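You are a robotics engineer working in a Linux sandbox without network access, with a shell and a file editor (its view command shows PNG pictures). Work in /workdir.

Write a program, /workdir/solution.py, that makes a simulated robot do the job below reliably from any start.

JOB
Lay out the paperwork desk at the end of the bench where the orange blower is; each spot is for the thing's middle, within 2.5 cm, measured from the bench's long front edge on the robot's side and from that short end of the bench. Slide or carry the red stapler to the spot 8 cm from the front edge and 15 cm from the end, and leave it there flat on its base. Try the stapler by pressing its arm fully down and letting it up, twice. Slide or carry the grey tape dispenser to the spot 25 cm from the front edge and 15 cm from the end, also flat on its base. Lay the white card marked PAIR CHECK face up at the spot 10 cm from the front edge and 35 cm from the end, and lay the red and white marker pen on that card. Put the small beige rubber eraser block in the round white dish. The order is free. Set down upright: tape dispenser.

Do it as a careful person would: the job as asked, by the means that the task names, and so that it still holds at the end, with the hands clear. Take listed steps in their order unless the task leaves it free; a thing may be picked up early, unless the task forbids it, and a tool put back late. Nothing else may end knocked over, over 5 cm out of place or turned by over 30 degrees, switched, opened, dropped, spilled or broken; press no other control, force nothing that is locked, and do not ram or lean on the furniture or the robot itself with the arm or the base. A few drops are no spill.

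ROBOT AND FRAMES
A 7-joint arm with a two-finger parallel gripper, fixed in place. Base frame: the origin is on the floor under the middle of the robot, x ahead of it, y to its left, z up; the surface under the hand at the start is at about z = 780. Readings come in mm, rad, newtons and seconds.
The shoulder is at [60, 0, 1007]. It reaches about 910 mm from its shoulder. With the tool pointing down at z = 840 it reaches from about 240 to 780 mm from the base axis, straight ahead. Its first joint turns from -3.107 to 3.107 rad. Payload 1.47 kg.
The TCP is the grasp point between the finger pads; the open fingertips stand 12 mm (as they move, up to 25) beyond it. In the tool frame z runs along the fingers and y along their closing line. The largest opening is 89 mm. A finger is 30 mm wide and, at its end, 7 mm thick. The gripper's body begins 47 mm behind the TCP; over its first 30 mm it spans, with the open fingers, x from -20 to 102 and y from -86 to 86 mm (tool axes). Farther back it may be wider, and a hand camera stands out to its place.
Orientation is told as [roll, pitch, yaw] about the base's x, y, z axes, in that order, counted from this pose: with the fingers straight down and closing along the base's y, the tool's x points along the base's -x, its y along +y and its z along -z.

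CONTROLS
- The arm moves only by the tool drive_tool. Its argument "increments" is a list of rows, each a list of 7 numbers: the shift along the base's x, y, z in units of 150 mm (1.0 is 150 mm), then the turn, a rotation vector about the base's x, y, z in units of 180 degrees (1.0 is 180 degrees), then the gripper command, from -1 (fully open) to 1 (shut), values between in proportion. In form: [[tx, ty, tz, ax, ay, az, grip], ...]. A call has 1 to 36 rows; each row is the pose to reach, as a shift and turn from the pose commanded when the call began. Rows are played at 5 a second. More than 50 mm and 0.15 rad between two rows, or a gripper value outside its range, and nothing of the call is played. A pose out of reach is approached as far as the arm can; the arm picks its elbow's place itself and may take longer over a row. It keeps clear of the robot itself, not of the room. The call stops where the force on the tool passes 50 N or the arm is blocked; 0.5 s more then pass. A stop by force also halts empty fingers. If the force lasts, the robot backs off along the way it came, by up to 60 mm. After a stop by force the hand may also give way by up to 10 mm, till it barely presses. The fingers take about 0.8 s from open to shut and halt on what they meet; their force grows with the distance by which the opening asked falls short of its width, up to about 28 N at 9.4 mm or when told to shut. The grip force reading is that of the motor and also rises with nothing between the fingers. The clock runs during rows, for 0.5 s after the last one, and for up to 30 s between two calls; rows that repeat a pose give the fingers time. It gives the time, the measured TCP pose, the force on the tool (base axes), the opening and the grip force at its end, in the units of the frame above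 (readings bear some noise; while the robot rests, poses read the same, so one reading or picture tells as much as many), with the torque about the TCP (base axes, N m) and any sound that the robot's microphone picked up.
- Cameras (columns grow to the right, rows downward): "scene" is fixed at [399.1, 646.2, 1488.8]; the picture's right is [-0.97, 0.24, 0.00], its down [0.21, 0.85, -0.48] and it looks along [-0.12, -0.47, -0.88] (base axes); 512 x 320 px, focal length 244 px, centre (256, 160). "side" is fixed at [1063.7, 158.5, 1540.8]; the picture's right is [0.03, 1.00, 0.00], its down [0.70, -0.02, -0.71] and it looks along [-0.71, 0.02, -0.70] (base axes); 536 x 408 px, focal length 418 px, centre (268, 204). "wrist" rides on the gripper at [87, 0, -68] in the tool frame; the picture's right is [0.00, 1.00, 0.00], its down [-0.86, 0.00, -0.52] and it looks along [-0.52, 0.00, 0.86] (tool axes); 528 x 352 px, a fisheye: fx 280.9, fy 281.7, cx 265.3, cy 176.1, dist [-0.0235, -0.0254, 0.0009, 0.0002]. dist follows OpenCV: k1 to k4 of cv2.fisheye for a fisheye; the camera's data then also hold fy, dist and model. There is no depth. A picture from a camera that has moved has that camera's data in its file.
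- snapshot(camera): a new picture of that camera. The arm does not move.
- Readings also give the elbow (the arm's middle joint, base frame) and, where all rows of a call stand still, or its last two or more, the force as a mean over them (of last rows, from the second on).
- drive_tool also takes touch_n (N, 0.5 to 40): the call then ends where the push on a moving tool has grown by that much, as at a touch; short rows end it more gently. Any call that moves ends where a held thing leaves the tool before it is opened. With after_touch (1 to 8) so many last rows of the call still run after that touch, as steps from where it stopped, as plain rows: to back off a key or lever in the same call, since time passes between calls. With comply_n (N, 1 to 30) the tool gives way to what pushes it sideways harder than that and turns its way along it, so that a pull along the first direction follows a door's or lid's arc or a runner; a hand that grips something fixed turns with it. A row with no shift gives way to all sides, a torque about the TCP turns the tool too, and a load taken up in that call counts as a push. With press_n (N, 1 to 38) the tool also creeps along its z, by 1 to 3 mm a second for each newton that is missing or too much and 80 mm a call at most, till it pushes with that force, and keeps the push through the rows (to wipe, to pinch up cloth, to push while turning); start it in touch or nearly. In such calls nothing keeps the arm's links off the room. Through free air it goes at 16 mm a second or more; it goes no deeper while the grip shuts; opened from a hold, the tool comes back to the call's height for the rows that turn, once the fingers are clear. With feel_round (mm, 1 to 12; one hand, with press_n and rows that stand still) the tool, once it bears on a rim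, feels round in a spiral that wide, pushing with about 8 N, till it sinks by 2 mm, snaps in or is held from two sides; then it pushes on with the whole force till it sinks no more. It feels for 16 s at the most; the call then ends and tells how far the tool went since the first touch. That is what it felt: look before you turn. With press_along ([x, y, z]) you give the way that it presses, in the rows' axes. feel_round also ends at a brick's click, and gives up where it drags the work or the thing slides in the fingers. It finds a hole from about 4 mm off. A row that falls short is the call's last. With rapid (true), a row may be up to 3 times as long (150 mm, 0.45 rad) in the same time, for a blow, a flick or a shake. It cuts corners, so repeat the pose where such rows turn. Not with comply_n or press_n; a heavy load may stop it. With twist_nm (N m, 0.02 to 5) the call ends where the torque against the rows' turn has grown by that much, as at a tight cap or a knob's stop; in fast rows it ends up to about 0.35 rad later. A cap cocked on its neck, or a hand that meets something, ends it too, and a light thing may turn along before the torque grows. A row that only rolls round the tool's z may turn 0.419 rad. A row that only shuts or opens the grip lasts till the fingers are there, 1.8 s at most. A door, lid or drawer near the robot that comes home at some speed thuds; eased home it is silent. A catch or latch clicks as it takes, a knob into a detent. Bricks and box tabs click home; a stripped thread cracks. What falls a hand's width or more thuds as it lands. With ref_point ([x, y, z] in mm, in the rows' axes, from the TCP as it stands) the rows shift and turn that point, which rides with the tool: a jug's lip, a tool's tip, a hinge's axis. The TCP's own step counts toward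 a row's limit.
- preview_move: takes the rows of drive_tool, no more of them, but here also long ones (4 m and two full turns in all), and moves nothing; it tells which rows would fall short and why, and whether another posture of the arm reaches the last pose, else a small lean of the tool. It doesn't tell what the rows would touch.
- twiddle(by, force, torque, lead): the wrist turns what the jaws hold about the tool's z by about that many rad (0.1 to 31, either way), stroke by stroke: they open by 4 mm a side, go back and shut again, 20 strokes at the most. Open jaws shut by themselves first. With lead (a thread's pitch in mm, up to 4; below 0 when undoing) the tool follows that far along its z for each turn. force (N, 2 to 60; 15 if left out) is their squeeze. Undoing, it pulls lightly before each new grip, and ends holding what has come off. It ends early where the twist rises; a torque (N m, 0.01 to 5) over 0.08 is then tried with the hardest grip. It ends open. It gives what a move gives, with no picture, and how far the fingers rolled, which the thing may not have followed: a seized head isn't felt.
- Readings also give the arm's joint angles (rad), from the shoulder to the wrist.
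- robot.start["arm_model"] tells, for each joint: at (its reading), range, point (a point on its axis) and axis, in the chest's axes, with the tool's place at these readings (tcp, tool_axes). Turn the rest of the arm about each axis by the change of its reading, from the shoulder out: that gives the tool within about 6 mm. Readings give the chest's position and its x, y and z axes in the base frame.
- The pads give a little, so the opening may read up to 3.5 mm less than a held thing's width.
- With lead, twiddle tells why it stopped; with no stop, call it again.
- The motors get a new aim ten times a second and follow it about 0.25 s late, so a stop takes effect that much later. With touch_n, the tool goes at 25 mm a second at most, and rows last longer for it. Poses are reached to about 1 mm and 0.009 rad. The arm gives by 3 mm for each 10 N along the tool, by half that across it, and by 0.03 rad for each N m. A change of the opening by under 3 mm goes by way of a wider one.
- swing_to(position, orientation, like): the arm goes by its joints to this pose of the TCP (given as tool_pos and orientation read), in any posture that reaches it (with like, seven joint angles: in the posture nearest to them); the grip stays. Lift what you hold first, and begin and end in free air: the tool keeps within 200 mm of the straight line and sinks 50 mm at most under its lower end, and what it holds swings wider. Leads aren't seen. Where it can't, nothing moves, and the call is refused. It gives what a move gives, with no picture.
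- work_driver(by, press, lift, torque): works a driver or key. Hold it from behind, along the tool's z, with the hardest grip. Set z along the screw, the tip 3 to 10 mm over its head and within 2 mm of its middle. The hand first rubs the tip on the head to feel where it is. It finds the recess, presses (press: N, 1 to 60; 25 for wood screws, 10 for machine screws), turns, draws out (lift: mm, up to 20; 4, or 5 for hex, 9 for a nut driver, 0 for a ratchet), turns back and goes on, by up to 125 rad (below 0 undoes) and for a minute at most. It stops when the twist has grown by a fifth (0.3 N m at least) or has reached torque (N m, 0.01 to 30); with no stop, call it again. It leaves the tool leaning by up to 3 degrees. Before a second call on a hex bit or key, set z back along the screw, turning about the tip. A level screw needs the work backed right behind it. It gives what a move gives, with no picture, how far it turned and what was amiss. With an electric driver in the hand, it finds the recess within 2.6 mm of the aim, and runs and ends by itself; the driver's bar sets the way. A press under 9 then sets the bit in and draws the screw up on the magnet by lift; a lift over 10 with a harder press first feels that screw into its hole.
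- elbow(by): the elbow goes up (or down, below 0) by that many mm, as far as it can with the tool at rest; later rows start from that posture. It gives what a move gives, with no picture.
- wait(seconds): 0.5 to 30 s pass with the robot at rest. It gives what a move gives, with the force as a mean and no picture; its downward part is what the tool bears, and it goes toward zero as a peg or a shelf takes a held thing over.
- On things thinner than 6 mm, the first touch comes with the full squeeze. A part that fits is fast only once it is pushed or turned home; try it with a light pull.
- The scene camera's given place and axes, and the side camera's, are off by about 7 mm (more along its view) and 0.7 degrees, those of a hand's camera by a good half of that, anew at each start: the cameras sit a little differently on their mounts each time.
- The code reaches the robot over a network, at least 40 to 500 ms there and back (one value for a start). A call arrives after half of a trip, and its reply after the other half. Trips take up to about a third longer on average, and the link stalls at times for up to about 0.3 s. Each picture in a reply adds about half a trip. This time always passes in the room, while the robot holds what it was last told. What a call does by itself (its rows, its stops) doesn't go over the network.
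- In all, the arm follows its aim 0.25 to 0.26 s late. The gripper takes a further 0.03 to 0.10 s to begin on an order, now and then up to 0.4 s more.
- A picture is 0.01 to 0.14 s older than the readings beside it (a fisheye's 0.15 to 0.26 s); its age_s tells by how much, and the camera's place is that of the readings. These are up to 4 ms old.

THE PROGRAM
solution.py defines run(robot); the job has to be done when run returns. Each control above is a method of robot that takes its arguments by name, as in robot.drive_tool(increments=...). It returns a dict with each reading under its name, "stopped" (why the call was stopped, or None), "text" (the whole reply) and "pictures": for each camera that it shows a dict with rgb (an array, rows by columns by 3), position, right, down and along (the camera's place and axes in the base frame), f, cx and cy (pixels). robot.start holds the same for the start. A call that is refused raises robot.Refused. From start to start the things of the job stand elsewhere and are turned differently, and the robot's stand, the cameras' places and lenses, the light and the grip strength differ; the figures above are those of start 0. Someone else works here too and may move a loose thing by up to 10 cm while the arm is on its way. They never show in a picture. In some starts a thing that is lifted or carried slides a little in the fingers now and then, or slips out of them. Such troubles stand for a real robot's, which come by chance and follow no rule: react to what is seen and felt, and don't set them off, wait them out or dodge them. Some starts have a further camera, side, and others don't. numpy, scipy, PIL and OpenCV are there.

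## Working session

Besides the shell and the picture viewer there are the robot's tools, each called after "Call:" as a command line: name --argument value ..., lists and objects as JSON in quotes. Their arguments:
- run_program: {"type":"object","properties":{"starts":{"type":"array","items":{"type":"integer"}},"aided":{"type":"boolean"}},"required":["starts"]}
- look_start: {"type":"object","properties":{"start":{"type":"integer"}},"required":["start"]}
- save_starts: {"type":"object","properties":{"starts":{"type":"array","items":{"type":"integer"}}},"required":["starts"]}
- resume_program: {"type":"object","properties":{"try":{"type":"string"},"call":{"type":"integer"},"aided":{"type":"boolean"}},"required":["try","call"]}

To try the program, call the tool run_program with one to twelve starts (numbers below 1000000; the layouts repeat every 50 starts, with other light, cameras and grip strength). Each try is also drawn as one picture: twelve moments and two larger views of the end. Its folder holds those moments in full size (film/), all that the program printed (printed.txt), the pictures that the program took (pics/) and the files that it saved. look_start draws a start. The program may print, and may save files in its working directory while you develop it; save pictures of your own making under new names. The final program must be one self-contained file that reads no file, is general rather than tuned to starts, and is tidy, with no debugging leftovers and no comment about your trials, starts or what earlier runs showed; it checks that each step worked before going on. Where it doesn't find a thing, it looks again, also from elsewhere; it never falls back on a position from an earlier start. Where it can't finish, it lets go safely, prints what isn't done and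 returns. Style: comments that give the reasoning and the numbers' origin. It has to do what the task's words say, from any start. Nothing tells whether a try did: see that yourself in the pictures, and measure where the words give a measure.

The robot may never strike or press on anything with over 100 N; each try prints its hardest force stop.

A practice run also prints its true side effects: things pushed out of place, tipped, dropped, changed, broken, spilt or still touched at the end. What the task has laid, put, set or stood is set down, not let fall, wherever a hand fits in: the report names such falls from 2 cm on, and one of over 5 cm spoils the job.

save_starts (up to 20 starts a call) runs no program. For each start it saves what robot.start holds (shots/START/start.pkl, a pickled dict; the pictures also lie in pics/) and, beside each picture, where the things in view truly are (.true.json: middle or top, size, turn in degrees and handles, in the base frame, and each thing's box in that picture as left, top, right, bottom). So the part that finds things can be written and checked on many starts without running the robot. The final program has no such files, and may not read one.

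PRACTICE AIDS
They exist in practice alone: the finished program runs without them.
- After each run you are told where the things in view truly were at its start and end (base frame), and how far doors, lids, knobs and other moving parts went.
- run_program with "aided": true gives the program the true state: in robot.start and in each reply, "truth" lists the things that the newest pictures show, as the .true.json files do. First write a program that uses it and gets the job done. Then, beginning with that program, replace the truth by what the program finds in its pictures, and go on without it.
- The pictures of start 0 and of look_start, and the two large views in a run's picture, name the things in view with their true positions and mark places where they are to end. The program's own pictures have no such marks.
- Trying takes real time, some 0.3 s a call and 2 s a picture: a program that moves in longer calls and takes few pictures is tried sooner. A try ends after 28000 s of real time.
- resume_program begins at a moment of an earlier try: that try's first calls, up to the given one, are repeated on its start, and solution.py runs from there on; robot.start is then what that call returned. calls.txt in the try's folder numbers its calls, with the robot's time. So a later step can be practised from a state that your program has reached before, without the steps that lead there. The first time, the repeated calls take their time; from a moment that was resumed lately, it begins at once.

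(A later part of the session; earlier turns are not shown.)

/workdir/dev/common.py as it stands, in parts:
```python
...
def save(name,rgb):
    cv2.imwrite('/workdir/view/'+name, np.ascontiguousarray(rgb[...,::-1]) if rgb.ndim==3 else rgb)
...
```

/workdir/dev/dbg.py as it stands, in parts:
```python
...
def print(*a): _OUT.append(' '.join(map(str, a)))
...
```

```bash
cd /workdir; md5sum solution.py dev/solution_val1.py; ls runs/041_start31 runs/041_start31/film | head -40
python - <<'EOF'
import numpy as np
# start: bench end, stapler, dispenser, card, pen, eraser, dish at end, dish at start (from the run's report)
R = {
30: ((290,304),(164,304),(282,427),(320,179),(320,177),(249,521),(250,520),(249,484)),
31: ((325,340),(199,341),(333,474),(353,215),(353,214),(277,422),(278,422),(312,453)),
32: ((290,375),(164,376),(282,497),(319,247),(320,249),(256,621),(254,621),(254,621)),
33: ((325,340),(197,342),(314,463),(354,215),(355,214),(331,560),(330,560),(324,540)),
34: ((325,340),(198,342),(319,454),(353,214),(353,214),(250,496),(250,498),(285,480)),
35: ((361,304),(232,307),(345,415),(390,180),(391,180),(367,510),(369,508),(360,475)),
36: ((290,304),(163,305),(281,421),(318,180),(319,177),(309,512),(313,513),(314,512)),
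37: ((361,304),(234,305),(354,419),(391,178),(390,178),(295,498),(295,497),(295,497)),
38: ((325,340),(198,341),(331,463),(354,213),(355,213),(233,469),(233,469),(273,470)),
39: ((290,304),(164,304),(282,426),(318,180),(317,178),(255,522),(254,520),(262,491)),
}
U=np.array([1,-1])/2**.5; V=np.array([1,1])/2**.5
n=lambda a,b: round(float(np.linalg.norm(np.subtract(a,b))))
for s,(b,st,di,ca,pe,er,de,ds) in R.items():
    C=np.array(b)-240*U-170*V
    print(s,'stapler',n(st,C+150*U+80*V),'dispenser',n(di,C+150*U+250*V),'card',n(ca,C+350*U+100*V),'pen-card',n(pe,ca),'eraser-dish',n(er,de),'dish moved',n(de,ds))
EOF
grep -h -c -E "slipped|held up|missed" runs/041_start3?/printed.txt | tr '\n' ' '
```

```text
17f3e94a8c3fc24bae363bbf4fe1cd0a  solution.py
17f3e94a8c3fc24bae363bbf4fe1cd0a  dev/solution_val1.py
runs/041_start31:
calls.txt
film
film.png
pics
printed.txt
solution.py

runs/041_start31/film:
00_0s.png
01_27s.png
02_56s.png
03_85s.png
04_107s.png
05_144s.png
06_170s.png
07_218s.png
08_273s.png
09_342s.png
10_405s.png
11_477s.png
30 stapler 1 dispenser 3 card 3 pen-card 2 eraser-dish 1 dish moved 36
31 stapler 2 dispenser 20 card 2 pen-card 1 eraser-dish 1 dish moved 46
32 stapler 2 dispenser 2 card 1 pen-card 2 eraser-dish 2 dish moved 0
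33 stapler 2 dispenser 5 card 2 pen-card 1 eraser-dish 1 dish moved 21
34 stapler 2 dispenser 6 card 1 pen-card 0 eraser-dish 2 dish moved 39
35 stapler 3 dispenser 13 card 3 pen-card 1 eraser-dish 3 dish moved 34
36 stapler 1 dispenser 4 card 3 pen-card 3 eraser-dish 4 dish moved 1
37 stapler 1 dispenser 5 card 2 pen-card 1 eraser-dish 1 dish moved 0
38 stapler 1 dispenser 13 card 1 pen-card 1 eraser-dish 0 dish moved 40
39 stapler 1 dispenser 2 card 3 pen-card 2 eraser-dish 2 dish moved 30
0 0 2 0 2 0 0 0 0 0 
```

View /workdir/runs/041_start31/film.png

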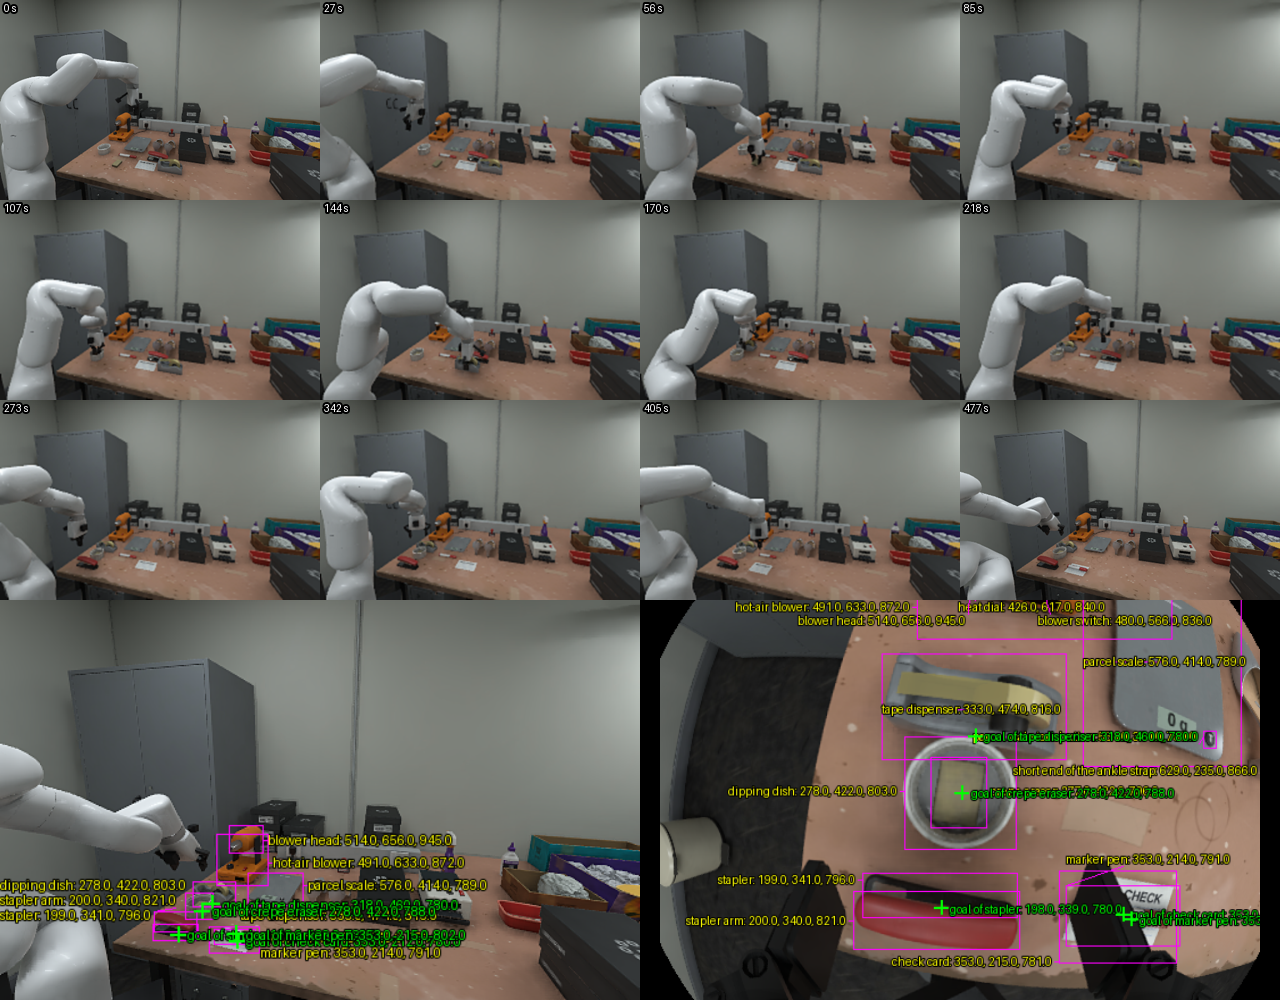

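```bash
cd /workdir
python - <<'EOF'
from PIL import Image, ImageDraw
import glob
W,H=396,264
m=Image.new('RGB',(W*4,H*3))
for k,s in enumerate(range(30,40)):
    p=sorted(glob.glob(f'runs/041_start{s}/pics/*wrist.png'))
    im=Image.open(p[-5]).convert('RGB').resize((W,H)); ImageDraw.Draw(im).text((4,4),str(s),fill='yellow')
    m.paste(im,(k%4*W,k//4*H))
m.save('view/end041.png')
EOF
```

```text
(no output)
```

View /workdir/view/end041.png

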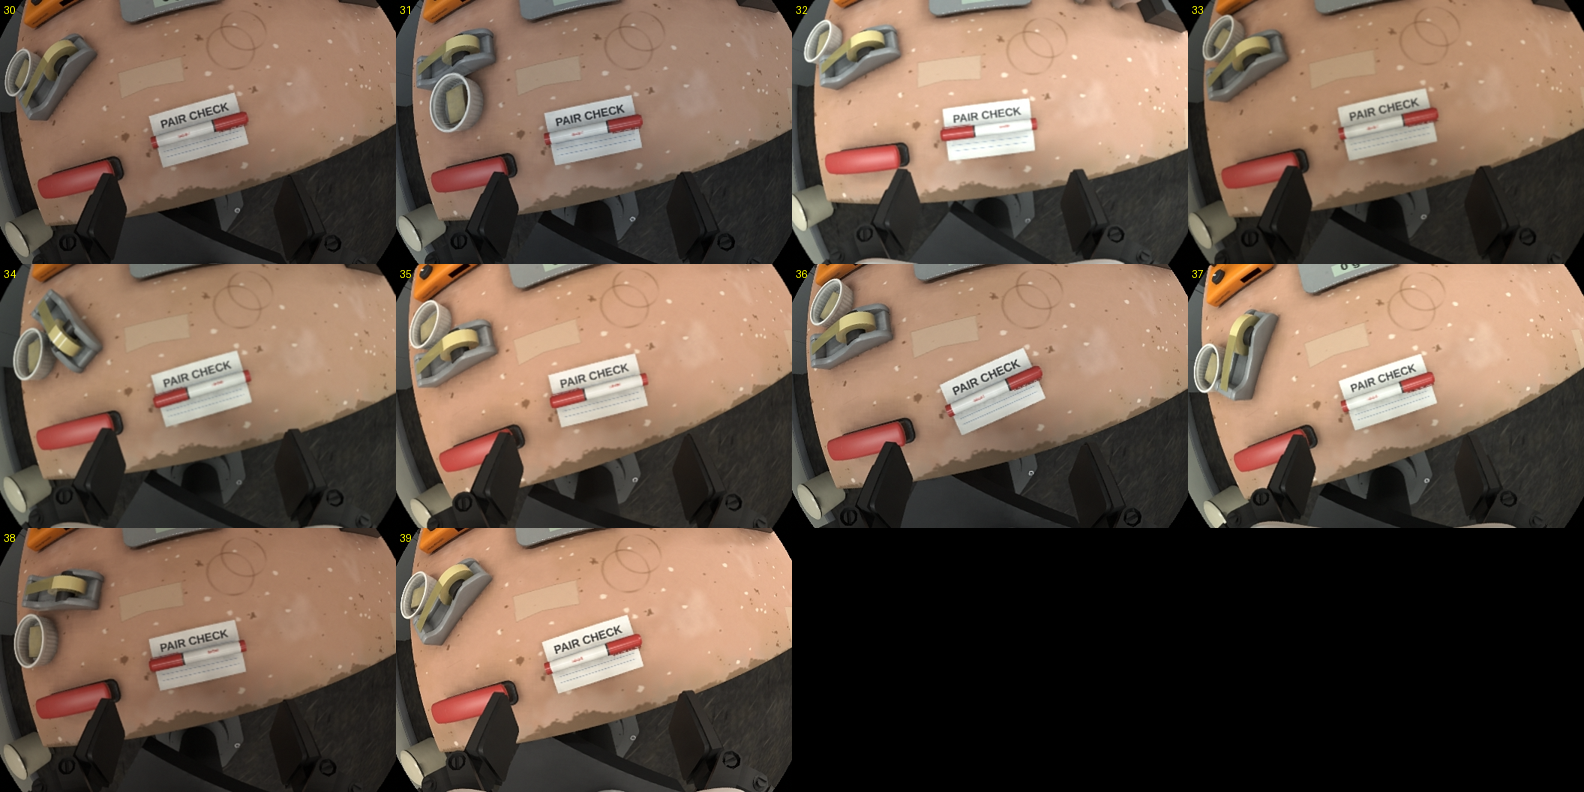

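Call:
run_program --starts '[40,41,42,43,44,45,46,47,48,49]'

```text
start 40: the program ran to its end; ended at 539 s after 210 calls; force stops 0; side effects: none; picture: runs/042_start40/film.png
truly, at the start (base frame, mm): stapler middle [438.0, 41.0, 796.0], turned -45.0 degrees; bench end top [325.0, 340.0, 780.0], turned -45.0 degrees; stapler arm middle [439.0, 40.0, 821.0], turned to -0.0 degrees (shut 0.0, open 9.0); tape dispenser middle [668.0, 50.0, 816.0], turned -45.0 degrees; check card middle [523.0, 156.0, 781.0], turned -45.0 degrees; marker pen middle [445.0, 304.0, 789.0], turned -45.0 degrees; crepe eraser middle [326.0, 575.0, 788.0], turned -40.0 degrees; dip dish top [305.0, 427.0, 788.0], turned 47.0 degrees; short end of the ankle strap middle [629.0, 235.0, 866.0]; short end of the ankle strap middle [693.0, 173.0, 866.0]; parcel scale tare button middle [554.0, 314.0, 799.0], slid to -0.0 (shut 0.0, open 2.0); ankle strap middle [678.0, 238.0, 843.0]; silver left shoe ankle chain middle [698.0, 248.0, 827.0], turned to 0.0 degrees (shut -70.0, open 70.0); dipping dish middle [305.0, 427.0, 803.0], turned 47.0 degrees; ankle strap middle [740.0, 170.0, 841.0]; left party shoe middle [705.0, 302.0, 834.0], turned -41.0 degrees
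truly, at the end (base frame, mm): stapler middle [198.0, 341.0, 796.0], turned -45.0 degrees; bench end top [325.0, 340.0, 780.0], turned -45.0 degrees; stapler arm middle [199.0, 340.0, 821.0], turned to -0.0 degrees (shut 0.0, open 9.0); tape dispenser middle [321.0, 468.0, 816.0], turned -35.0 degrees; check card middle [353.0, 215.0, 781.0], turned -46.0 degrees; marker pen middle [353.0, 214.0, 791.0], turned -46.0 degrees; crepe eraser middle [283.0, 393.0, 796.0], turned -45.0 degrees; dip dish top [282.0, 394.0, 788.0], turned 47.0 degrees; dipping dish middle [282.0, 394.0, 803.0], turned 47.0 degrees; blower switch middle [480.0, 566.0, 836.0], turned to -12.0 degrees (shut -12.0, open 12.0); heat dial middle [426.0, 617.0, 840.0], turned to -45.0 degrees (shut -45.0, open 45.0); parcel scale tare button middle [554.0, 314.0, 799.0], slid to -0.0 (shut 0.0, open 2.0); parcel scale middle [576.0, 414.0, 789.0], turned -45.0 degrees; blower head middle [514.0, 656.0, 945.0], turned to -0.0 degrees (shut -30.0, open 25.0); hot-air blower middle [491.0, 633.0, 872.0], turned -45.0 degrees; short end of the ankle strap middle [629.0, 235.0, 866.0]
truly, parts that move: stapler arm turns from 0 (shut) to 9 (open) degrees: -0 at the start, -0 to 9 on the way, -0 at the end; parcel scale tare button slides from 0 (shut) to 2 (open) mm: -0 at the start, -0 to -0 on the way, -0 at the end; silver left shoe ankle chain turns from -70 (shut) to 70 (open) degrees: 0 at the start, 0 to 0 on the way, 0 at the end; heat dial turns from -45 (shut) to 45 (open) degrees: -45 at the start, -45 to -45 on the way, -45 at the end; blower switch turns from -12 (shut) to 12 (open) degrees: -12 at the start, -12 to -12 on the way, -12 at the end; blower head turns from -30 (shut) to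 25 (open) degrees: -0 at the start, -0 to -0 on the way, -0 at the end; silver right shoe ankle chain turns from -70 (shut) to 70 (open) degrees: 0 at the start, 0 to 0 on the way, 0 at the end
about to put the eraser in the dish
about to stand the tape dispenser on its spot
about to stand the stapler on its spot
about to press the stapler twice
about to lay the card on its spot
about to lay the card on its spot
about to lay the card on its spot
about to lay the pen on the card
the desk is laid out

start 41: the program ran to its end; ended at 436 s after 191 calls; force stops 0; side effects: none; picture: runs/042_start41/film.png
truly, at the start (base frame, mm): stapler middle [378.0, 71.0, 796.0], turned -45.0 degrees; bench end top [290.0, 304.0, 780.0], turned -45.0 degrees; stapler arm middle [379.0, 70.0, 821.0], turned to -0.0 degrees (shut 0.0, open 9.0); tape dispenser middle [589.0, 8.0, 816.0], turned -45.0 degrees; check card middle [479.0, 133.0, 781.0], turned -45.0 degrees; marker pen middle [410.0, 269.0, 789.0], turned -45.0 degrees; crepe eraser middle [284.0, 564.0, 788.0], turned -70.0 degrees; dip dish top [226.0, 456.0, 788.0], turned -97.0 degrees; dipping dish middle [226.0, 456.0, 803.0], turned -97.0 degrees; heat dial middle [391.0, 582.0, 840.0], turned to -45.0 degrees (shut -45.0, open 45.0); blower switch middle [445.0, 530.0, 836.0], turned to -12.0 degrees (shut -12.0, open 12.0); blower head middle [479.0, 621.0, 945.0], turned to -0.0 degrees (shut -30.0, open 25.0); hot-air blower middle [456.0, 598.0, 872.0], turned -45.0 degrees; parcel scale middle [541.0, 378.0, 789.0], turned -45.0 degrees; parcel scale tare button middle [519.0, 279.0, 799.0], slid to -0.0 (shut 0.0, open 2.0)
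truly, at the end (base frame, mm): stapler middle [164.0, 304.0, 796.0], turned -45.0 degrees; bench end top [290.0, 304.0, 780.0], turned -45.0 degrees; stapler arm middle [165.0, 303.0, 821.0], turned to -0.0 degrees (shut 0.0, open 9.0); tape dispenser middle [281.0, 425.0, 816.0], turned 95.0 degrees; check card middle [316.0, 183.0, 781.0], turned -45.0 degrees; marker pen middle [317.0, 181.0, 791.0], turned -45.0 degrees; crepe eraser middle [191.0, 464.0, 796.0], turned -76.0 degrees; dip dish top [191.0, 465.0, 788.0], turned -97.0 degrees; dipping dish middle [191.0, 465.0, 803.0], turned -97.0 degrees; heat dial middle [391.0, 582.0, 840.0], turned to -45.0 degrees (shut -45.0, open 45.0); blower switch middle [445.0, 530.0, 836.0], turned to -12.0 degrees (shut -12.0, open 12.0); blower head middle [479.0, 621.0, 945.0], turned to -0.0 degrees (shut -30.0, open 25.0); hot-air blower middle [456.0, 598.0, 872.0], turned -45.0 degrees; parcel scale middle [541.0, 378.0, 789.0], turned -45.0 degrees; parcel scale tare button middle [519.0, 279.0, 799.0], slid to -0.0 (shut 0.0, open 2.0)
truly, parts that move: stapler arm turns from 0 (shut) to 9 (open) degrees: -0 at the start, -0 to 9 on the way, -0 at the end; heat dial turns from -45 (shut) to 45 (open) degrees: -45 at the start, -45 to -45 on the way, -45 at the end; blower switch turns from -12 (shut) to 12 (open) degrees: -12 at the start, -12 to -12 on the way, -12 at the end; blower head turns from -30 (shut) to 25 (open) degrees: -0 at the start, -0 to -0 on the way, -0 at the end; parcel scale tare button slides from 0 (shut) to 2 (open) mm: -0 at the start, -0 to -0 on the way, -0 at the end; silver left shoe ankle chain turns from -70 (shut) to 70 (open) degrees: 0 at the start, 0 to 0 on the way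, 0 at the end; silver right shoe ankle chain turns from -70 (shut) to 70 (open) degrees: 0 at the start, 0 to 0 on the way, 0 at the end; top drawer slides from 0 (shut) to 315 (open) mm: 0 at the start, 0 to 0 on the way, 0 at the end
about to put the eraser in the dish
about to put the eraser in the dish
about to stand the tape dispenser on its spot
about to stand the stapler on its spot
about to press the stapler twice
about to lay the card on its spot
about to lay the card on its spot
about to lay the pen on the card
the desk is laid out

start 42: the program ran to its end; ended at 422 s after 156 calls; force stops 0; side effects: none; picture: runs/042_start42/film.png
truly, at the start (base frame, mm): stapler middle [455.0, -22.0, 796.0], turned -45.0 degrees; bench end top [290.0, 304.0, 780.0], turned -45.0 degrees; stapler arm middle [456.0, -23.0, 821.0], turned to -0.0 degrees (shut 0.0, open 9.0); tape dispenser middle [591.0, -7.0, 816.0], turned -45.0 degrees; check card middle [443.0, 125.0, 781.0], turned -45.0 degrees; marker pen middle [366.0, 272.0, 789.0], turned -31.0 degrees; crepe eraser middle [341.0, 432.0, 788.0], turned -80.0 degrees; dip dish top [293.0, 531.0, 788.0], turned 129.0 degrees; dipping dish middle [293.0, 531.0, 803.0], turned 129.0 degrees; blower switch middle [445.0, 530.0, 836.0], turned to -12.0 degrees (shut -12.0, open 12.0); heat dial middle [391.0, 582.0, 840.0], turned to -45.0 degrees (shut -45.0, open 45.0); parcel scale tare button middle [519.0, 279.0, 799.0], slid to -0.0 (shut 0.0, open 2.0); blower head middle [479.0, 621.0, 945.0], turned to -0.0 degrees (shut -30.0, open 25.0); parcel scale middle [541.0, 379.0, 789.0], turned -45.0 degrees; hot-air blower middle [456.0, 598.0, 872.0], turned -45.0 degrees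; short end of the ankle strap middle [594.0, 199.0, 866.0]
truly, at the end (base frame, mm): stapler middle [162.0, 306.0, 796.0], turned -46.0 degrees; bench end top [290.0, 304.0, 780.0], turned -45.0 degrees; stapler arm middle [163.0, 305.0, 821.0], turned to -0.0 degrees (shut 0.0, open 9.0); tape dispenser middle [281.0, 428.0, 816.0], turned -35.0 degrees; check card middle [320.0, 179.0, 781.0], turned -45.0 degrees; marker pen middle [321.0, 178.0, 791.0], turned -45.0 degrees; crepe eraser middle [295.0, 533.0, 796.0], turned -105.0 degrees; dip dish top [294.0, 531.0, 788.0], turned 129.0 degrees; dipping dish middle [294.0, 531.0, 803.0], turned 129.0 degrees; heat dial middle [391.0, 582.0, 840.0], turned to -45.0 degrees (shut -45.0, open 45.0); blower switch middle [445.0, 530.0, 836.0], turned to -12.0 degrees (shut -12.0, open 12.0); blower head middle [479.0, 621.0, 945.0], turned to -0.0 degrees (shut -30.0, open 25.0); hot-air blower middle [456.0, 598.0, 872.0], turned -45.0 degrees; parcel scale middle [541.0, 379.0, 789.0], turned -45.0 degrees; parcel scale tare button middle [519.0, 279.0, 799.0], slid to -0.0 (shut 0.0, open 2.0); hot-air blower cord middle [650.0, 597.0, 790.0]
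truly, parts that move: stapler arm turns from 0 (shut) to 9 (open) degrees: -0 at the start, -0 to 9 on the way, -0 at the end; blower switch turns from -12 (shut) to 12 (open) degrees: -12 at the start, -12 to -12 on the way, -12 at the end; heat dial turns from -45 (shut) to 45 (open) degrees: -45 at the start, -45 to -45 on the way, -45 at the end; parcel scale tare button slides from 0 (shut) to 2 (open) mm: -0 at the start, -0 to -0 on the way, -0 at the end; blower head turns from -30 (shut) to 25 (open) degrees: -0 at the start, -0 to -0 on the way, -0 at the end; silver left shoe ankle chain turns from -70 (shut) to 70 (open) degrees: 0 at the start, 0 to 0 on the way, 0 at the end; silver right shoe ankle chain turns from -70 (shut) to 70 (open) degrees: 0 at the start, 0 to 0 on the way, 0 at the end; second drawer slides from 0 (shut) to 315 (open) mm: 0 at the start, 0 to 0 on the way, 0 at the end
about to put the eraser in the dish
about to stand the tape dispenser on its spot
about to stand the stapler on its spot
about to press the stapler twice
about to lay the card on its spot
about to lay the card on its spot
about to lay the pen on the card
the desk is laid out

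start 43: the program ran to its end; ended at 462 s after 188 calls; force stops 0; side effects: none; picture: runs/042_start43/film.png
truly, at the start (base frame, mm): stapler middle [636.0, -116.0, 796.0], turned -45.0 degrees; bench end top [361.0, 304.0, 780.0], turned -45.0 degrees; stapler arm middle [637.0, -117.0, 821.0], turned to -0.0 degrees (shut 0.0, open 9.0); tape dispenser middle [675.0, 39.0, 816.0], turned -45.0 degrees; check card middle [559.0, 120.0, 781.0], turned -45.0 degrees; marker pen middle [462.0, 299.0, 789.0], turned -67.0 degrees; crepe eraser middle [356.0, 398.0, 788.0], turned 133.0 degrees; dip dish top [297.0, 532.0, 788.0], turned -46.0 degrees; dipping dish middle [297.0, 532.0, 803.0], turned -46.0 degrees; heat dial middle [462.0, 582.0, 840.0], turned to -45.0 degrees (shut -45.0, open 45.0); blower switch middle [516.0, 530.0, 836.0], turned to -12.0 degrees (shut -12.0, open 12.0); blower head middle [550.0, 621.0, 945.0], turned to -0.0 degrees (shut -30.0, open 25.0)
truly, at the end (base frame, mm): stapler middle [234.0, 304.0, 796.0], turned -45.0 degrees; bench end top [361.0, 304.0, 780.0], turned -45.0 degrees; stapler arm middle [235.0, 303.0, 821.0], turned to -0.0 degrees (shut 0.0, open 9.0); tape dispenser middle [353.0, 426.0, 816.0], turned -15.0 degrees; check card middle [392.0, 179.0, 781.0], turned -50.0 degrees; marker pen middle [393.0, 177.0, 791.0], turned -50.0 degrees; crepe eraser middle [294.0, 534.0, 796.0], turned 135.0 degrees; dip dish top [297.0, 532.0, 788.0], turned -46.0 degrees; dipping dish middle [297.0, 532.0, 803.0], turned -46.0 degrees; heat dial middle [462.0, 582.0, 840.0], turned to -45.0 degrees (shut -45.0, open 45.0); blower switch middle [516.0, 530.0, 836.0], turned to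 -12.0 degrees (shut -12.0, open 12.0); blower head middle [550.0, 621.0, 945.0], turned to -0.0 degrees (shut -30.0, open 25.0); hot-air blower middle [527.0, 598.0, 872.0], turned -45.0 degrees; parcel scale middle [611.0, 379.0, 789.0], turned -45.0 degrees; parcel scale tare button middle [590.0, 279.0, 799.0], slid to -0.0 (shut 0.0, open 2.0)
truly, parts that move: stapler arm turns from 0 (shut) to 9 (open) degrees: -0 at the start, -0 to 9 on the way, -0 at the end; heat dial turns from -45 (shut) to 45 (open) degrees: -45 at the start, -45 to -45 on the way, -45 at the end; blower switch turns from -12 (shut) to 12 (open) degrees: -12 at the start, -12 to -12 on the way, -12 at the end; blower head turns from -30 (shut) to 25 (open) degrees: -0 at the start, -0 to -0 on the way, -0 at the end; parcel scale tare button slides from 0 (shut) to 2 (open) mm: -0 at the start, -0 to -0 on the way, -0 at the end; silver right shoe ankle chain turns from -70 (shut) to 70 (open) degrees: 0 at the start, 0 to 0 on the way, 0 at the end; silver left shoe ankle chain turns from -70 (shut) to 70 (open) degrees: 0 at the start, 0 to 0 on the way, 0 at the end; top drawer slides from 0 (shut) to 315 (open) mm: 0 at the start, 0 to 0 on the way, 0 at the end
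about to put the eraser in the dish
about to stand the tape dispenser on its spot
about to stand the stapler on its spot
about to press the stapler twice
about to lay the card on its spot
about to lay the card on its spot
about to lay the card on its spot
about to lay the pen on the card
the desk is laid out

start 44: the program ran to its end; ended at 408 s after 174 calls; force stops 0; side effects: none; picture: runs/042_start44/film.png
truly, at the start (base frame, mm): stapler middle [537.0, -68.0, 796.0], turned -45.0 degrees; bench end top [325.0, 340.0, 780.0], turned -45.0 degrees; stapler arm middle [538.0, -69.0, 821.0], turned to -0.0 degrees (shut 0.0, open 9.0); tape dispenser middle [622.0, 43.0, 816.0], turned -45.0 degrees; check card middle [523.0, 156.0, 781.0], turned -45.0 degrees; marker pen middle [409.0, 328.0, 789.0], turned 126.0 degrees; crepe eraser middle [435.0, 462.0, 788.0], turned -172.0 degrees; dip dish top [293.0, 540.0, 788.0], turned -168.0 degrees; short end of the ankle strap middle [629.0, 235.0, 866.0]; parcel scale tare button middle [554.0, 314.0, 799.0], slid to -0.0 (shut 0.0, open 2.0); ankle strap middle [678.0, 238.0, 843.0]; short end of the ankle strap middle [693.0, 173.0, 866.0]; parcel scale middle [576.0, 414.0, 789.0], turned -45.0 degrees; left party shoe middle [705.0, 302.0, 834.0], turned -41.0 degrees; silver left shoe ankle chain middle [698.0, 248.0, 827.0], turned to 0.0 degrees (shut -70.0, open 70.0); silver right shoe ankle chain middle [721.0, 224.0, 827.0], turned to 0.0 degrees (shut -70.0, open 70.0)
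truly, at the end (base frame, mm): stapler middle [196.0, 341.0, 796.0], turned -45.0 degrees; bench end top [325.0, 340.0, 780.0], turned -45.0 degrees; stapler arm middle [197.0, 340.0, 821.0], turned to -0.0 degrees (shut 0.0, open 9.0); tape dispenser middle [317.0, 448.0, 816.0], turned -15.0 degrees; check card middle [351.0, 215.0, 781.0], turned -46.0 degrees; marker pen middle [352.0, 215.0, 791.0], turned 134.0 degrees; crepe eraser middle [292.0, 541.0, 796.0], turned -165.0 degrees; dip dish top [293.0, 540.0, 788.0], turned -168.0 degrees; dipping dish middle [293.0, 540.0, 803.0], turned -168.0 degrees; heat dial middle [426.0, 617.0, 840.0], turned to -45.0 degrees (shut -45.0, open 45.0); blower switch middle [480.0, 566.0, 836.0], turned to -12.0 degrees (shut -12.0, open 12.0); blower head middle [514.0, 656.0, 945.0], turned to -0.0 degrees (shut -30.0, open 25.0); hot-air blower middle [491.0, 633.0, 872.0], turned -45.0 degrees; parcel scale middle [576.0, 414.0, 789.0], turned -45.0 degrees; parcel scale tare button middle [554.0, 314.0, 799.0], slid to -0.0 (shut 0.0, open 2.0)
truly, parts that move: stapler arm turns from 0 (shut) to 9 (open) degrees: -0 at the start, -0 to 9 on the way, -0 at the end; parcel scale tare button slides from 0 (shut) to 2 (open) mm: -0 at the start, -0 to -0 on the way, -0 at the end; silver left shoe ankle chain turns from -70 (shut) to 70 (open) degrees: 0 at the start, 0 to 0 on the way, 0 at the end; silver right shoe ankle chain turns from -70 (shut) to 70 (open) degrees: 0 at the start, 0 to 0 on the way, 0 at the end; heat dial turns from -45 (shut) to 45 (open) degrees: -45 at the start, -45 to -45 on the way, -45 at the end; blower switch turns from -12 (shut) to 12 (open) degrees: -12 at the start, -12 to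 -12 on the way, -12 at the end; blower head turns from -30 (shut) to 25 (open) degrees: -0 at the start, -0 to -0 on the way, -0 at the end; top drawer slides from 0 (shut) to 315 (open) mm: 0 at the start, 0 to 0 on the way, 0 at the end
about to put the eraser in the dish
about to stand the tape dispenser on its spot
about to stand the stapler on its spot
about to press the stapler twice
about to lay the card on its spot
about to lay the card on its spot
about to lay the card on its spot
about to lay the pen on the card
the desk is laid out

start 45: the program ran to its end; ended at 796 s after 369 calls; force stops 0; side effects: none; picture: runs/042_start45/film.png
truly, at the start (base frame, mm): stapler middle [413.0, -3.0, 796.0], turned -45.0 degrees; bench end top [254.0, 340.0, 780.0], turned -45.0 degrees; stapler arm middle [414.0, -4.0, 821.0], turned to -0.0 degrees (shut 0.0, open 9.0); tape dispenser middle [525.0, 67.0, 816.0], turned -45.0 degrees; check card middle [422.0, 160.0, 781.0], turned -45.0 degrees; marker pen middle [320.0, 315.0, 789.0], turned 148.0 degrees; crepe eraser middle [145.0, 533.0, 788.0], turned 80.0 degrees; dip dish top [247.0, 461.0, 788.0], turned -59.0 degrees; short end of the ankle strap middle [558.0, 235.0, 866.0]; short end of the ankle strap middle [622.0, 173.0, 866.0]; ankle strap middle [608.0, 238.0, 843.0]; parcel scale tare button middle [484.0, 314.0, 799.0], slid to -0.0 (shut 0.0, open 2.0); silver left shoe ankle chain middle [627.0, 248.0, 827.0], turned to 0.0 degrees (shut -70.0, open 70.0); left party shoe middle [634.0, 302.0, 834.0], turned -41.0 degrees; silver right shoe ankle chain middle [651.0, 224.0, 827.0], turned to 0.0 degrees (shut -70.0, open 70.0); ankle strap middle [670.0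, 170.0, 841.0]
truly, at the end (base frame, mm): stapler middle [128.0, 341.0, 796.0], turned -45.0 degrees; bench end top [254.0, 340.0, 780.0], turned -45.0 degrees; stapler arm middle [129.0, 340.0, 821.0], turned to -0.0 degrees (shut 0.0, open 9.0); tape dispenser middle [226.0, 444.0, 816.0], turned -44.0 degrees; check card middle [283.0, 215.0, 781.0], turned -46.0 degrees; marker pen middle [283.0, 217.0, 791.0], turned 134.0 degrees; crepe eraser middle [276.0, 495.0, 796.0], turned 68.0 degrees; dip dish top [278.0, 496.0, 788.0], turned -66.0 degrees; dipping dish middle [278.0, 496.0, 803.0], turned -66.0 degrees; heat dial middle [355.0, 617.0, 840.0], turned to -45.0 degrees (shut -45.0, open 45.0); blower switch middle [410.0, 565.0, 836.0], turned to -12.0 degrees (shut -12.0, open 12.0); blower head middle [443.0, 656.0, 945.0], turned to -0.0 degrees (shut -30.0, open 25.0); hot-air blower middle [420.0, 633.0, 872.0], turned -45.0 degrees; parcel scale middle [505.0, 414.0, 789.0], turned -45.0 degrees; parcel scale tare button middle [484.0, 314.0, 799.0], slid to -0.0 (shut 0.0, open 2.0); short end of the ankle strap middle [558.0, 235.0, 866.0]
truly, parts that move: stapler arm turns from 0 (shut) to 9 (open) degrees: -0 at the start, -0 to 9 on the way, -0 at the end; parcel scale tare button slides from 0 (shut) to 2 (open) mm: -0 at the start, -0 to -0 on the way, -0 at the end; silver left shoe ankle chain turns from -70 (shut) to 70 (open) degrees: 0 at the start, 0 to 0 on the way, 0 at the end; silver right shoe ankle chain turns from -70 (shut) to 70 (open) degrees: 0 at the start, 0 to 0 on the way, 0 at the end; heat dial turns from -45 (shut) to 45 (open) degrees: -45 at the start, -45 to -45 on the way, -45 at the end; blower switch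 turns from -12 (shut) to 12 (open) degrees: -12 at the start, -12 to -12 on the way, -12 at the end; blower head turns from -30 (shut) to 25 (open) degrees: -0 at the start, -0 to -0 on the way, -0 at the end
about to put the eraser in the dish
about to stand the tape dispenser on its spot
about to stand the stapler on its spot
about to press the stapler twice
about to draw the dish back to its place
about to draw the dish back to its place
about to draw the dish back to its place
about to lay the card on its spot
about to lay the card on its spot
about to lay the pen on the card
about to stand the tape dispenser on its spot
about to draw the dish back to its place
about to draw the dish back to its place
about to draw the dish back to its place
about to stand the tape dispenser on its spot
about to draw the dish back to its place
not done: stand the tape dispenser on its spot

start 46: the program ran to its end; ended at 740 s after 367 calls; force stops 0; side effects: none; picture: runs/042_start46/film.png
truly, at the start (base frame, mm): stapler middle [681.0, 174.0, 796.0], turned -45.0 degrees; bench end top [396.0, 340.0, 780.0], turned -45.0 degrees; stapler arm middle [682.0, 173.0, 821.0], turned to -0.0 degrees (shut 0.0, open 9.0); tape dispenser middle [709.0, 7.0, 816.0], turned -45.0 degrees; check card middle [594.0, 156.0, 781.0], turned -45.0 degrees; marker pen middle [495.0, 325.0, 789.0], turned 159.0 degrees; crepe eraser middle [367.0, 577.0, 788.0], turned -39.0 degrees; dip dish top [392.0, 458.0, 788.0], turned -118.0 degrees
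truly, at the end (base frame, mm): stapler middle [269.0, 341.0, 796.0], turned -45.0 degrees; bench end top [396.0, 340.0, 780.0], turned -45.0 degrees; stapler arm middle [270.0, 340.0, 821.0], turned to -0.0 degrees (shut 0.0, open 9.0); tape dispenser middle [367.0, 468.0, 816.0], turned 77.0 degrees; check card middle [425.0, 215.0, 781.0], turned -45.0 degrees; marker pen middle [427.0, 215.0, 791.0], turned 135.0 degrees; crepe eraser middle [436.0, 447.0, 796.0], turned -49.0 degrees; dip dish top [438.0, 446.0, 788.0], turned -121.0 degrees; dipping dish middle [438.0, 446.0, 803.0], turned -121.0 degrees; blower switch middle [551.0, 566.0, 836.0], turned to -12.0 degrees (shut -12.0, open 12.0); heat dial middle [497.0, 618.0, 840.0], turned to -45.0 degrees (shut -45.0, open 45.0); parcel scale tare button middle [625.0, 314.0, 799.0], slid to -0.0 (shut 0.0, open 2.0); blower head middle [585.0, 656.0, 945.0], turned to -0.0 degrees (shut -30.0, open 25.0); parcel scale middle [647.0, 414.0, 789.0], turned -45.0 degrees; hot-air blower middle [562.0, 633.0, 872.0], turned -45.0 degrees; short end of the ankle strap middle [700.0, 235.0, 866.0]
truly, parts that move: stapler arm turns from 0 (shut) to 9 (open) degrees: -0 at the start, -0 to 9 on the way, -0 at the end; heat dial turns from -45 (shut) to 45 (open) degrees: -45 at the start, -45 to -45 on the way, -45 at the end; parcel scale tare button slides from 0 (shut) to 2 (open) mm: -0 at the start, -0 to -0 on the way, -0 at the end; silver right shoe ankle chain turns from -70 (shut) to 70 (open) degrees: 0 at the start, 0 to 0 on the way, 0 at the end; silver left shoe ankle chain turns from -70 (shut) to 70 (open) degrees: 0 at the start, 0 to 0 on the way, 0 at the end; blower head turns from -30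 (shut) to 25 (open) degrees: -0 at the start, -0 to -0 on the way, -0 at the end; blower switch turns from -12 (shut) to 12 (open) degrees: -12 at the start, -12 to -12 on the way, -12 at the end
about to put the eraser in the dish
about to stand the tape dispenser on its spot
about to stand the stapler on its spot
about to stand the stapler on its spot
about to press the stapler twice
about to draw the dish back to its place
about to draw the dish back to its place
about to draw the dish back to its place
about to lay the card on its spot
about to lay the card on its spot
about to lay the card on its spot
about to lay the pen on the card
about to draw the dish back to its place
about to draw the dish back to its place
about to draw the dish back to its place
about to draw the dish back to its place
about to draw the dish back to its place
about to draw the dish back to its place
not done: draw the dish back to its place

start 47: the program ran to its end; ended at 423 s after 198 calls; force stops 0; side effects: none; picture: runs/042_start47/film.png
truly, at the start (base frame, mm): stapler middle [478.0, 69.0, 796.0], turned -45.0 degrees; bench end top [396.0, 339.0, 780.0], turned -45.0 degrees; stapler arm middle [479.0, 68.0, 821.0], turned to -0.0 degrees (shut 0.0, open 9.0); tape dispenser middle [723.0, 13.0, 816.0], turned -45.0 degrees; check card middle [594.0, 156.0, 781.0], turned -45.0 degrees; marker pen middle [568.0, 276.0, 789.0], turned 132.0 degrees; crepe eraser middle [468.0, 263.0, 788.0], turned 176.0 degrees; dip dish top [373.0, 480.0, 788.0], turned 23.0 degrees; dipping dish middle [373.0, 480.0, 803.0], turned 23.0 degrees; heat dial middle [497.0, 617.0, 840.0], turned to -45.0 degrees (shut -45.0, open 45.0)
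truly, at the end (base frame, mm): stapler middle [268.0, 341.0, 796.0], turned -45.0 degrees; bench end top [396.0, 339.0, 780.0], turned -45.0 degrees; stapler arm middle [269.0, 340.0, 821.0], turned to -0.0 degrees (shut 0.0, open 9.0); tape dispenser middle [395.0, 449.0, 816.0], turned 25.0 degrees; check card middle [430.0, 212.0, 781.0], turned -48.0 degrees; marker pen middle [432.0, 213.0, 791.0], turned 133.0 degrees; crepe eraser middle [358.0, 520.0, 796.0], turned -178.0 degrees; dip dish top [358.0, 520.0, 788.0], turned 25.0 degrees; dipping dish middle [358.0, 520.0, 803.0], turned 25.0 degrees; heat dial middle [497.0, 617.0, 840.0], turned to -45.0 degrees (shut -45.0, open 45.0); blower switch middle [551.0, 565.0, 836.0], turned to -12.0 degrees (shut -12.0, open 12.0); blower head middle [585.0, 656.0, 945.0], turned to -0.0 degrees (shut -30.0, open 25.0); hot-air blower middle [562.0, 633.0, 872.0], turned -45.0 degrees; parcel scale middle [647.0, 414.0, 789.0], turned -45.0 degrees; parcel scale tare button middle [625.0, 314.0, 799.0], slid to -0.0 (shut 0.0, open 2.0)
truly, parts that move: stapler arm turns from 0 (shut) to 9 (open) degrees: -0 at the start, -0 to 9 on the way, -0 at the end; heat dial turns from -45 (shut) to 45 (open) degrees: -45 at the start, -45 to -45 on the way, -45 at the end; parcel scale tare button slides from 0 (shut) to 2 (open) mm: -0 at the start, -0 to -0 on the way, -0 at the end; silver right shoe ankle chain turns from -70 (shut) to 70 (open) degrees: 0 at the start, 0 to 0 on the way, 0 at the end; silver left shoe ankle chain turns from -70 (shut) to 70 (open) degrees: 0 at the start, 0 to 0 on the way, 0 at the end; blower head turns from -30 (shut) to 25 (open) degrees: -0 at the start, -0 to -0 on the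 way, -0 at the end; blower switch turns from -12 (shut) to 12 (open) degrees: -12 at the start, -12 to -12 on the way, -12 at the end; top drawer slides from 0 (shut) to 315 (open) mm: 0 at the start, 0 to 0 on the way, 0 at the end
about to put the eraser in the dish
about to stand the tape dispenser on its spot
about to stand the stapler on its spot
about to press the stapler twice
about to draw the dish back to its place
about to lay the card on its spot
about to lay the card on its spot
about to lay the pen on the card
the desk is laid out

start 48: the program ran to its end; ended at 26 s after 12 calls; force stops 0; side effects: none; picture: runs/042_start48/film.png
truly, at the start (base frame, mm): stapler middle [393.0, 4.0, 796.0], turned -45.0 degrees; bench end top [325.0, 269.0, 780.0], turned -45.0 degrees; stapler arm middle [394.0, 3.0, 821.0], turned to -0.0 degrees (shut 0.0, open 9.0); tape dispenser middle [633.0, -24.0, 816.0], turned -45.0 degrees; check card middle [496.0, 93.0, 781.0], turned -45.0 degrees; marker pen middle [486.0, 191.0, 789.0], turned 135.0 degrees; crepe eraser middle [258.0, 408.0, 788.0], turned -150.0 degrees; dip dish top [377.0, 455.0, 788.0], turned 51.0 degrees; dipping dish middle [377.0, 455.0, 803.0], turned 51.0 degrees; heat dial middle [426.0, 547.0, 840.0], turned to -45.0 degrees (shut -45.0, open 45.0); blower switch middle [480.0, 495.0, 836.0], turned to -12.0 degrees (shut -12.0, open 12.0); blower head middle [514.0, 585.0, 945.0], turned to -0.0 degrees (shut -30.0, open 25.0); hot-air blower middle [491.0, 562.0, 872.0], turned -45.0 degrees
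truly, at the end (base frame, mm): stapler middle [393.0, 4.0, 796.0], turned -45.0 degrees; bench end top [325.0, 269.0, 780.0], turned -45.0 degrees; stapler arm middle [394.0, 3.0, 821.0], turned to -0.0 degrees (shut 0.0, open 9.0); tape dispenser middle [633.0, -24.0, 816.0], turned -45.0 degrees; check card middle [496.0, 93.0, 781.0], turned -45.0 degrees; marker pen middle [486.0, 191.0, 789.0], turned 135.0 degrees; crepe eraser middle [258.0, 408.0, 788.0], turned -150.0 degrees; dip dish top [377.0, 455.0, 788.0], turned 51.0 degrees
truly, parts that move: stapler arm turns from 0 (shut) to 9 (open) degrees: -0 at the start, -0 to -0 on the way, -0 at the end; heat dial turns from -45 (shut) to 45 (open) degrees: -45 at the start, -45 to -45 on the way, -45 at the end; blower switch turns from -12 (shut) to 12 (open) degrees: -12 at the start, -12 to -12 on the way, -12 at the end; blower head turns from -30 (shut) to 25 (open) degrees: -0 at the start, -0 to -0 on the way, -0 at the end; parcel scale tare button slides from 0 (shut) to 2 (open) mm: -0 at the start, -0 to -0 on the way, -0 at the end; silver left shoe ankle chain turns from -70 (shut) to 70 (open) degrees: 0 at the start, 0 to 0 on the way, 0 at the end; silver right shoe ankle chain turns from -70 (shut) to 70 (open) degrees: 0 at the start, 0 to 0 on the way, 0 at the end
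the bench's end with the blower isn't in sight
not done: put the eraser in the dish; stand the tape dispenser on its spot; stand the stapler on its spot; press the stapler twice; draw the dish back to its place; lay the card on its spot; lay the pen on the card

start 49: the program ran to its end; ended at 454 s after 199 calls; force stops 0; side effects: none; picture: runs/042_start49/film.png
truly, at the start (base frame, mm): stapler middle [660.0, 95.0, 796.0], turned -45.0 degrees; bench end top [325.0, 340.0, 780.0], turned -45.0 degrees; stapler arm middle [661.0, 94.0, 821.0], turned to -0.0 degrees (shut 0.0, open 9.0); tape dispenser middle [613.0, 22.0, 816.0], turned -45.0 degrees; check card middle [477.0, 187.0, 781.0], turned -45.0 degrees; marker pen middle [445.0, 304.0, 789.0], turned -45.0 degrees; crepe eraser middle [413.0, 440.0, 788.0], turned 32.0 degrees; dip dish top [290.0, 494.0, 788.0], turned -96.0 degrees; short end of the ankle strap middle [629.0, 235.0, 866.0]; parcel scale tare button middle [554.0, 314.0, 799.0], slid to -0.0 (shut 0.0, open 2.0); ankle strap middle [678.0, 238.0, 843.0]; parcel scale middle [576.0, 414.0, 789.0], turned -45.0 degrees; short end of the ankle strap middle [693.0, 173.0, 866.0]; dipping dish middle [290.0, 494.0, 803.0], turned -96.0 degrees; left party shoe middle [705.0, 302.0, 834.0], turned -41.0 degrees; silver left shoe ankle chain middle [698.0, 248.0, 827.0], turned to 0.0 degrees (shut -70.0, open 70.0)
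truly, at the end (base frame, mm): stapler middle [200.0, 339.0, 796.0], turned -46.0 degrees; bench end top [325.0, 340.0, 780.0], turned -45.0 degrees; stapler arm middle [201.0, 338.0, 821.0], turned to -0.0 degrees (shut 0.0, open 9.0); tape dispenser middle [326.0, 452.0, 816.0], turned 5.0 degrees; check card middle [354.0, 217.0, 781.0], turned -43.0 degrees; marker pen middle [354.0, 214.0, 791.0], turned -43.0 degrees; crepe eraser middle [269.0, 530.0, 796.0], turned 0.0 degrees; dip dish top [267.0, 530.0, 788.0], turned -97.0 degrees; dipping dish middle [267.0, 530.0, 803.0], turned -97.0 degrees; heat dial middle [426.0, 617.0, 840.0], turned to -45.0 degrees (shut -45.0, open 45.0); blower switch middle [480.0, 566.0, 836.0], turned to -12.0 degrees (shut -12.0, open 12.0); blower head middle [514.0, 656.0, 945.0], turned to -0.0 degrees (shut -30.0, open 25.0); hot-air blower middle [491.0, 633.0, 872.0], turned -45.0 degrees; parcel scale middle [576.0, 414.0, 789.0], turned -45.0 degrees; parcel scale tare button middle [554.0, 314.0, 799.0], slid to -0.0 (shut 0.0, open 2.0)
truly, parts that move: stapler arm turns from 0 (shut) to 9 (open) degrees: -0 at the start, -0 to 9 on the way, -0 at the end; parcel scale tare button slides from 0 (shut) to 2 (open) mm: -0 at the start, -0 to -0 on the way, -0 at the end; silver left shoe ankle chain turns from -70 (shut) to 70 (open) degrees: 0 at the start, 0 to 0 on the way, 0 at the end; heat dial turns from -45 (shut) to 45 (open) degrees: -45 at the start, -45 to -45 on the way, -45 at the end; blower switch turns from -12 (shut) to 12 (open) degrees: -12 at the start, -12 to -12 on the way, -12 at the end; blower head turns from -30 (shut) to 25 (open) degrees: -0 at the start, -0 to -0 on the way, -0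 at the end; silver right shoe ankle chain turns from -70 (shut) to 70 (open) degrees: 0 at the start, 0 to 0 on the way, 0 at the end; top drawer slides from 0 (shut) to 315 (open) mm: 0 at the start, 0 to 0 on the way, 0 at the end
about to put the eraser in the dish
about to put the eraser in the dish
about to stand the tape dispenser on its spot
about to stand the stapler on its spot
about to press the stapler twice
about to lay the card on its spot
about to lay the card on its spot
about to lay the pen on the card
the desk is laid out
```

```bash
cd /workdir
python - <<'EOF'
import numpy as np, glob
R = {
40: ((325,340),(198,341),(321,468),(353,215),(353,214),(283,393),(282,394),(305,427)),
41: ((290,304),(164,304),(281,425),(316,183),(317,181),(191,464),(191,465),(226,456)),
42: ((290,304),(162,306),(281,428),(320,179),(321,178),(295,533),(294,531),(293,531)),
43: ((361,304),(234,304),(353,426),(392,179),(393,177),(294,534),(297,532),(297,532)),
44: ((325,340),(196,341),(317,448),(351,215),(352,215),(292,541),(293,540),(293,540)),
45: ((254,340),(128,341),(226,444),(283,215),(283,217),(276,495),(278,496),(247,461)),
46: ((396,340),(269,341),(367,468),(425,215),(427,215),(436,447),(438,446),(392,458)),
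47: ((396,339),(268,341),(395,449),(430,212),(432,213),(358,520),(358,520),(373,480)),
49: ((325,340),(200,339),(326,452),(354,217),(354,214),(269,530),(267,530),(290,494)),
}
U=np.array([1,-1])/2**.5; V=np.array([1,1])/2**.5
n=lambda a,b: round(float(np.linalg.norm(np.subtract(a,b))),1)
for s,(b,st,di,ca,pe,er,de,ds) in R.items():
    C=np.array(b)-240*U-170*V
    print(s,'stapler',n(st,C+150*U+80*V),'dispenser',n(di,C+150*U+250*V),'card',n(ca,C+350*U+100*V),'pen-card',n(pe,ca),'eraser-dish',n(er,de),'dish moved',n(de,ds),'dish start to spot',n(ds,C+150*U+250*V), 'centres', n(di,de))
from PIL import Image, ImageDraw
p=sorted(glob.glob('runs/042_start48/pics/*wrist.png')); print(p)
W,H=528,352
m=Image.new('RGB',(W*3,H*2))
for k,f in enumerate(p[:6]): m.paste(Image.open(f).convert('RGB'),(k%3*W,k//3*H))
m.save('view/a.png')
EOF
```

```text
40 stapler 1.0 dispenser 8.4 card 2.3 pen-card 1.0 eraser-dish 1.4 dish moved 40.2 dish start to spot 35.6 centres 83.6
41 stapler 1.3 dispenser 2.1 card 6.7 pen-card 2.2 eraser-dish 1.0 dish moved 36.1 dish start to spot 65.2 centres 98.5
42 stapler 2.1 dispenser 4.3 card 2.9 pen-card 1.4 eraser-dish 2.2 dish moved 1.0 dish start to spot 107.3 centres 103.8
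43 stapler 0.3 dispenser 2.0 card 3.5 pen-card 2.2 eraser-dish 3.6 dish moved 0.0 dish start to spot 121.9 centres 119.9
44 stapler 2.0 dispenser 12.2 card 3.2 pen-card 1.0 eraser-dish 1.4 dish moved 0.0 dish start to spot 83.6 centres 95.1
45 stapler 1.6 dispenser 26.5 card 2.4 pen-card 2.0 eraser-dish 2.2 dish moved 46.8 dish start to spot 0.8 centres 73.5
46 stapler 1.0 dispenser 23.3 card 2.4 pen-card 2.0 eraser-dish 2.2 dish moved 47.5 dish start to spot 3.8 centres 74.3
47 stapler 2.1 dispenser 11.9 card 5.7 pen-card 2.2 eraser-dish 0.0 dish moved 42.7 dish start to spot 26.2 centres 80.1
49 stapler 2.5 dispenser 11.5 card 4.3 pen-card 3.0 eraser-dish 2.0 dish moved 42.7 dish start to spot 43.8 centres 97.8
['runs/042_start48/pics/000_wrist.png', 'runs/042_start48/pics/005_wrist.png', 'runs/042_start48/pics/007_wrist.png', 'runs/042_start48/pics/010_wrist.png', 'runs/042_start48/pics/012_wrist.png', 'runs/042_start48/pics/015_wrist.png']
```

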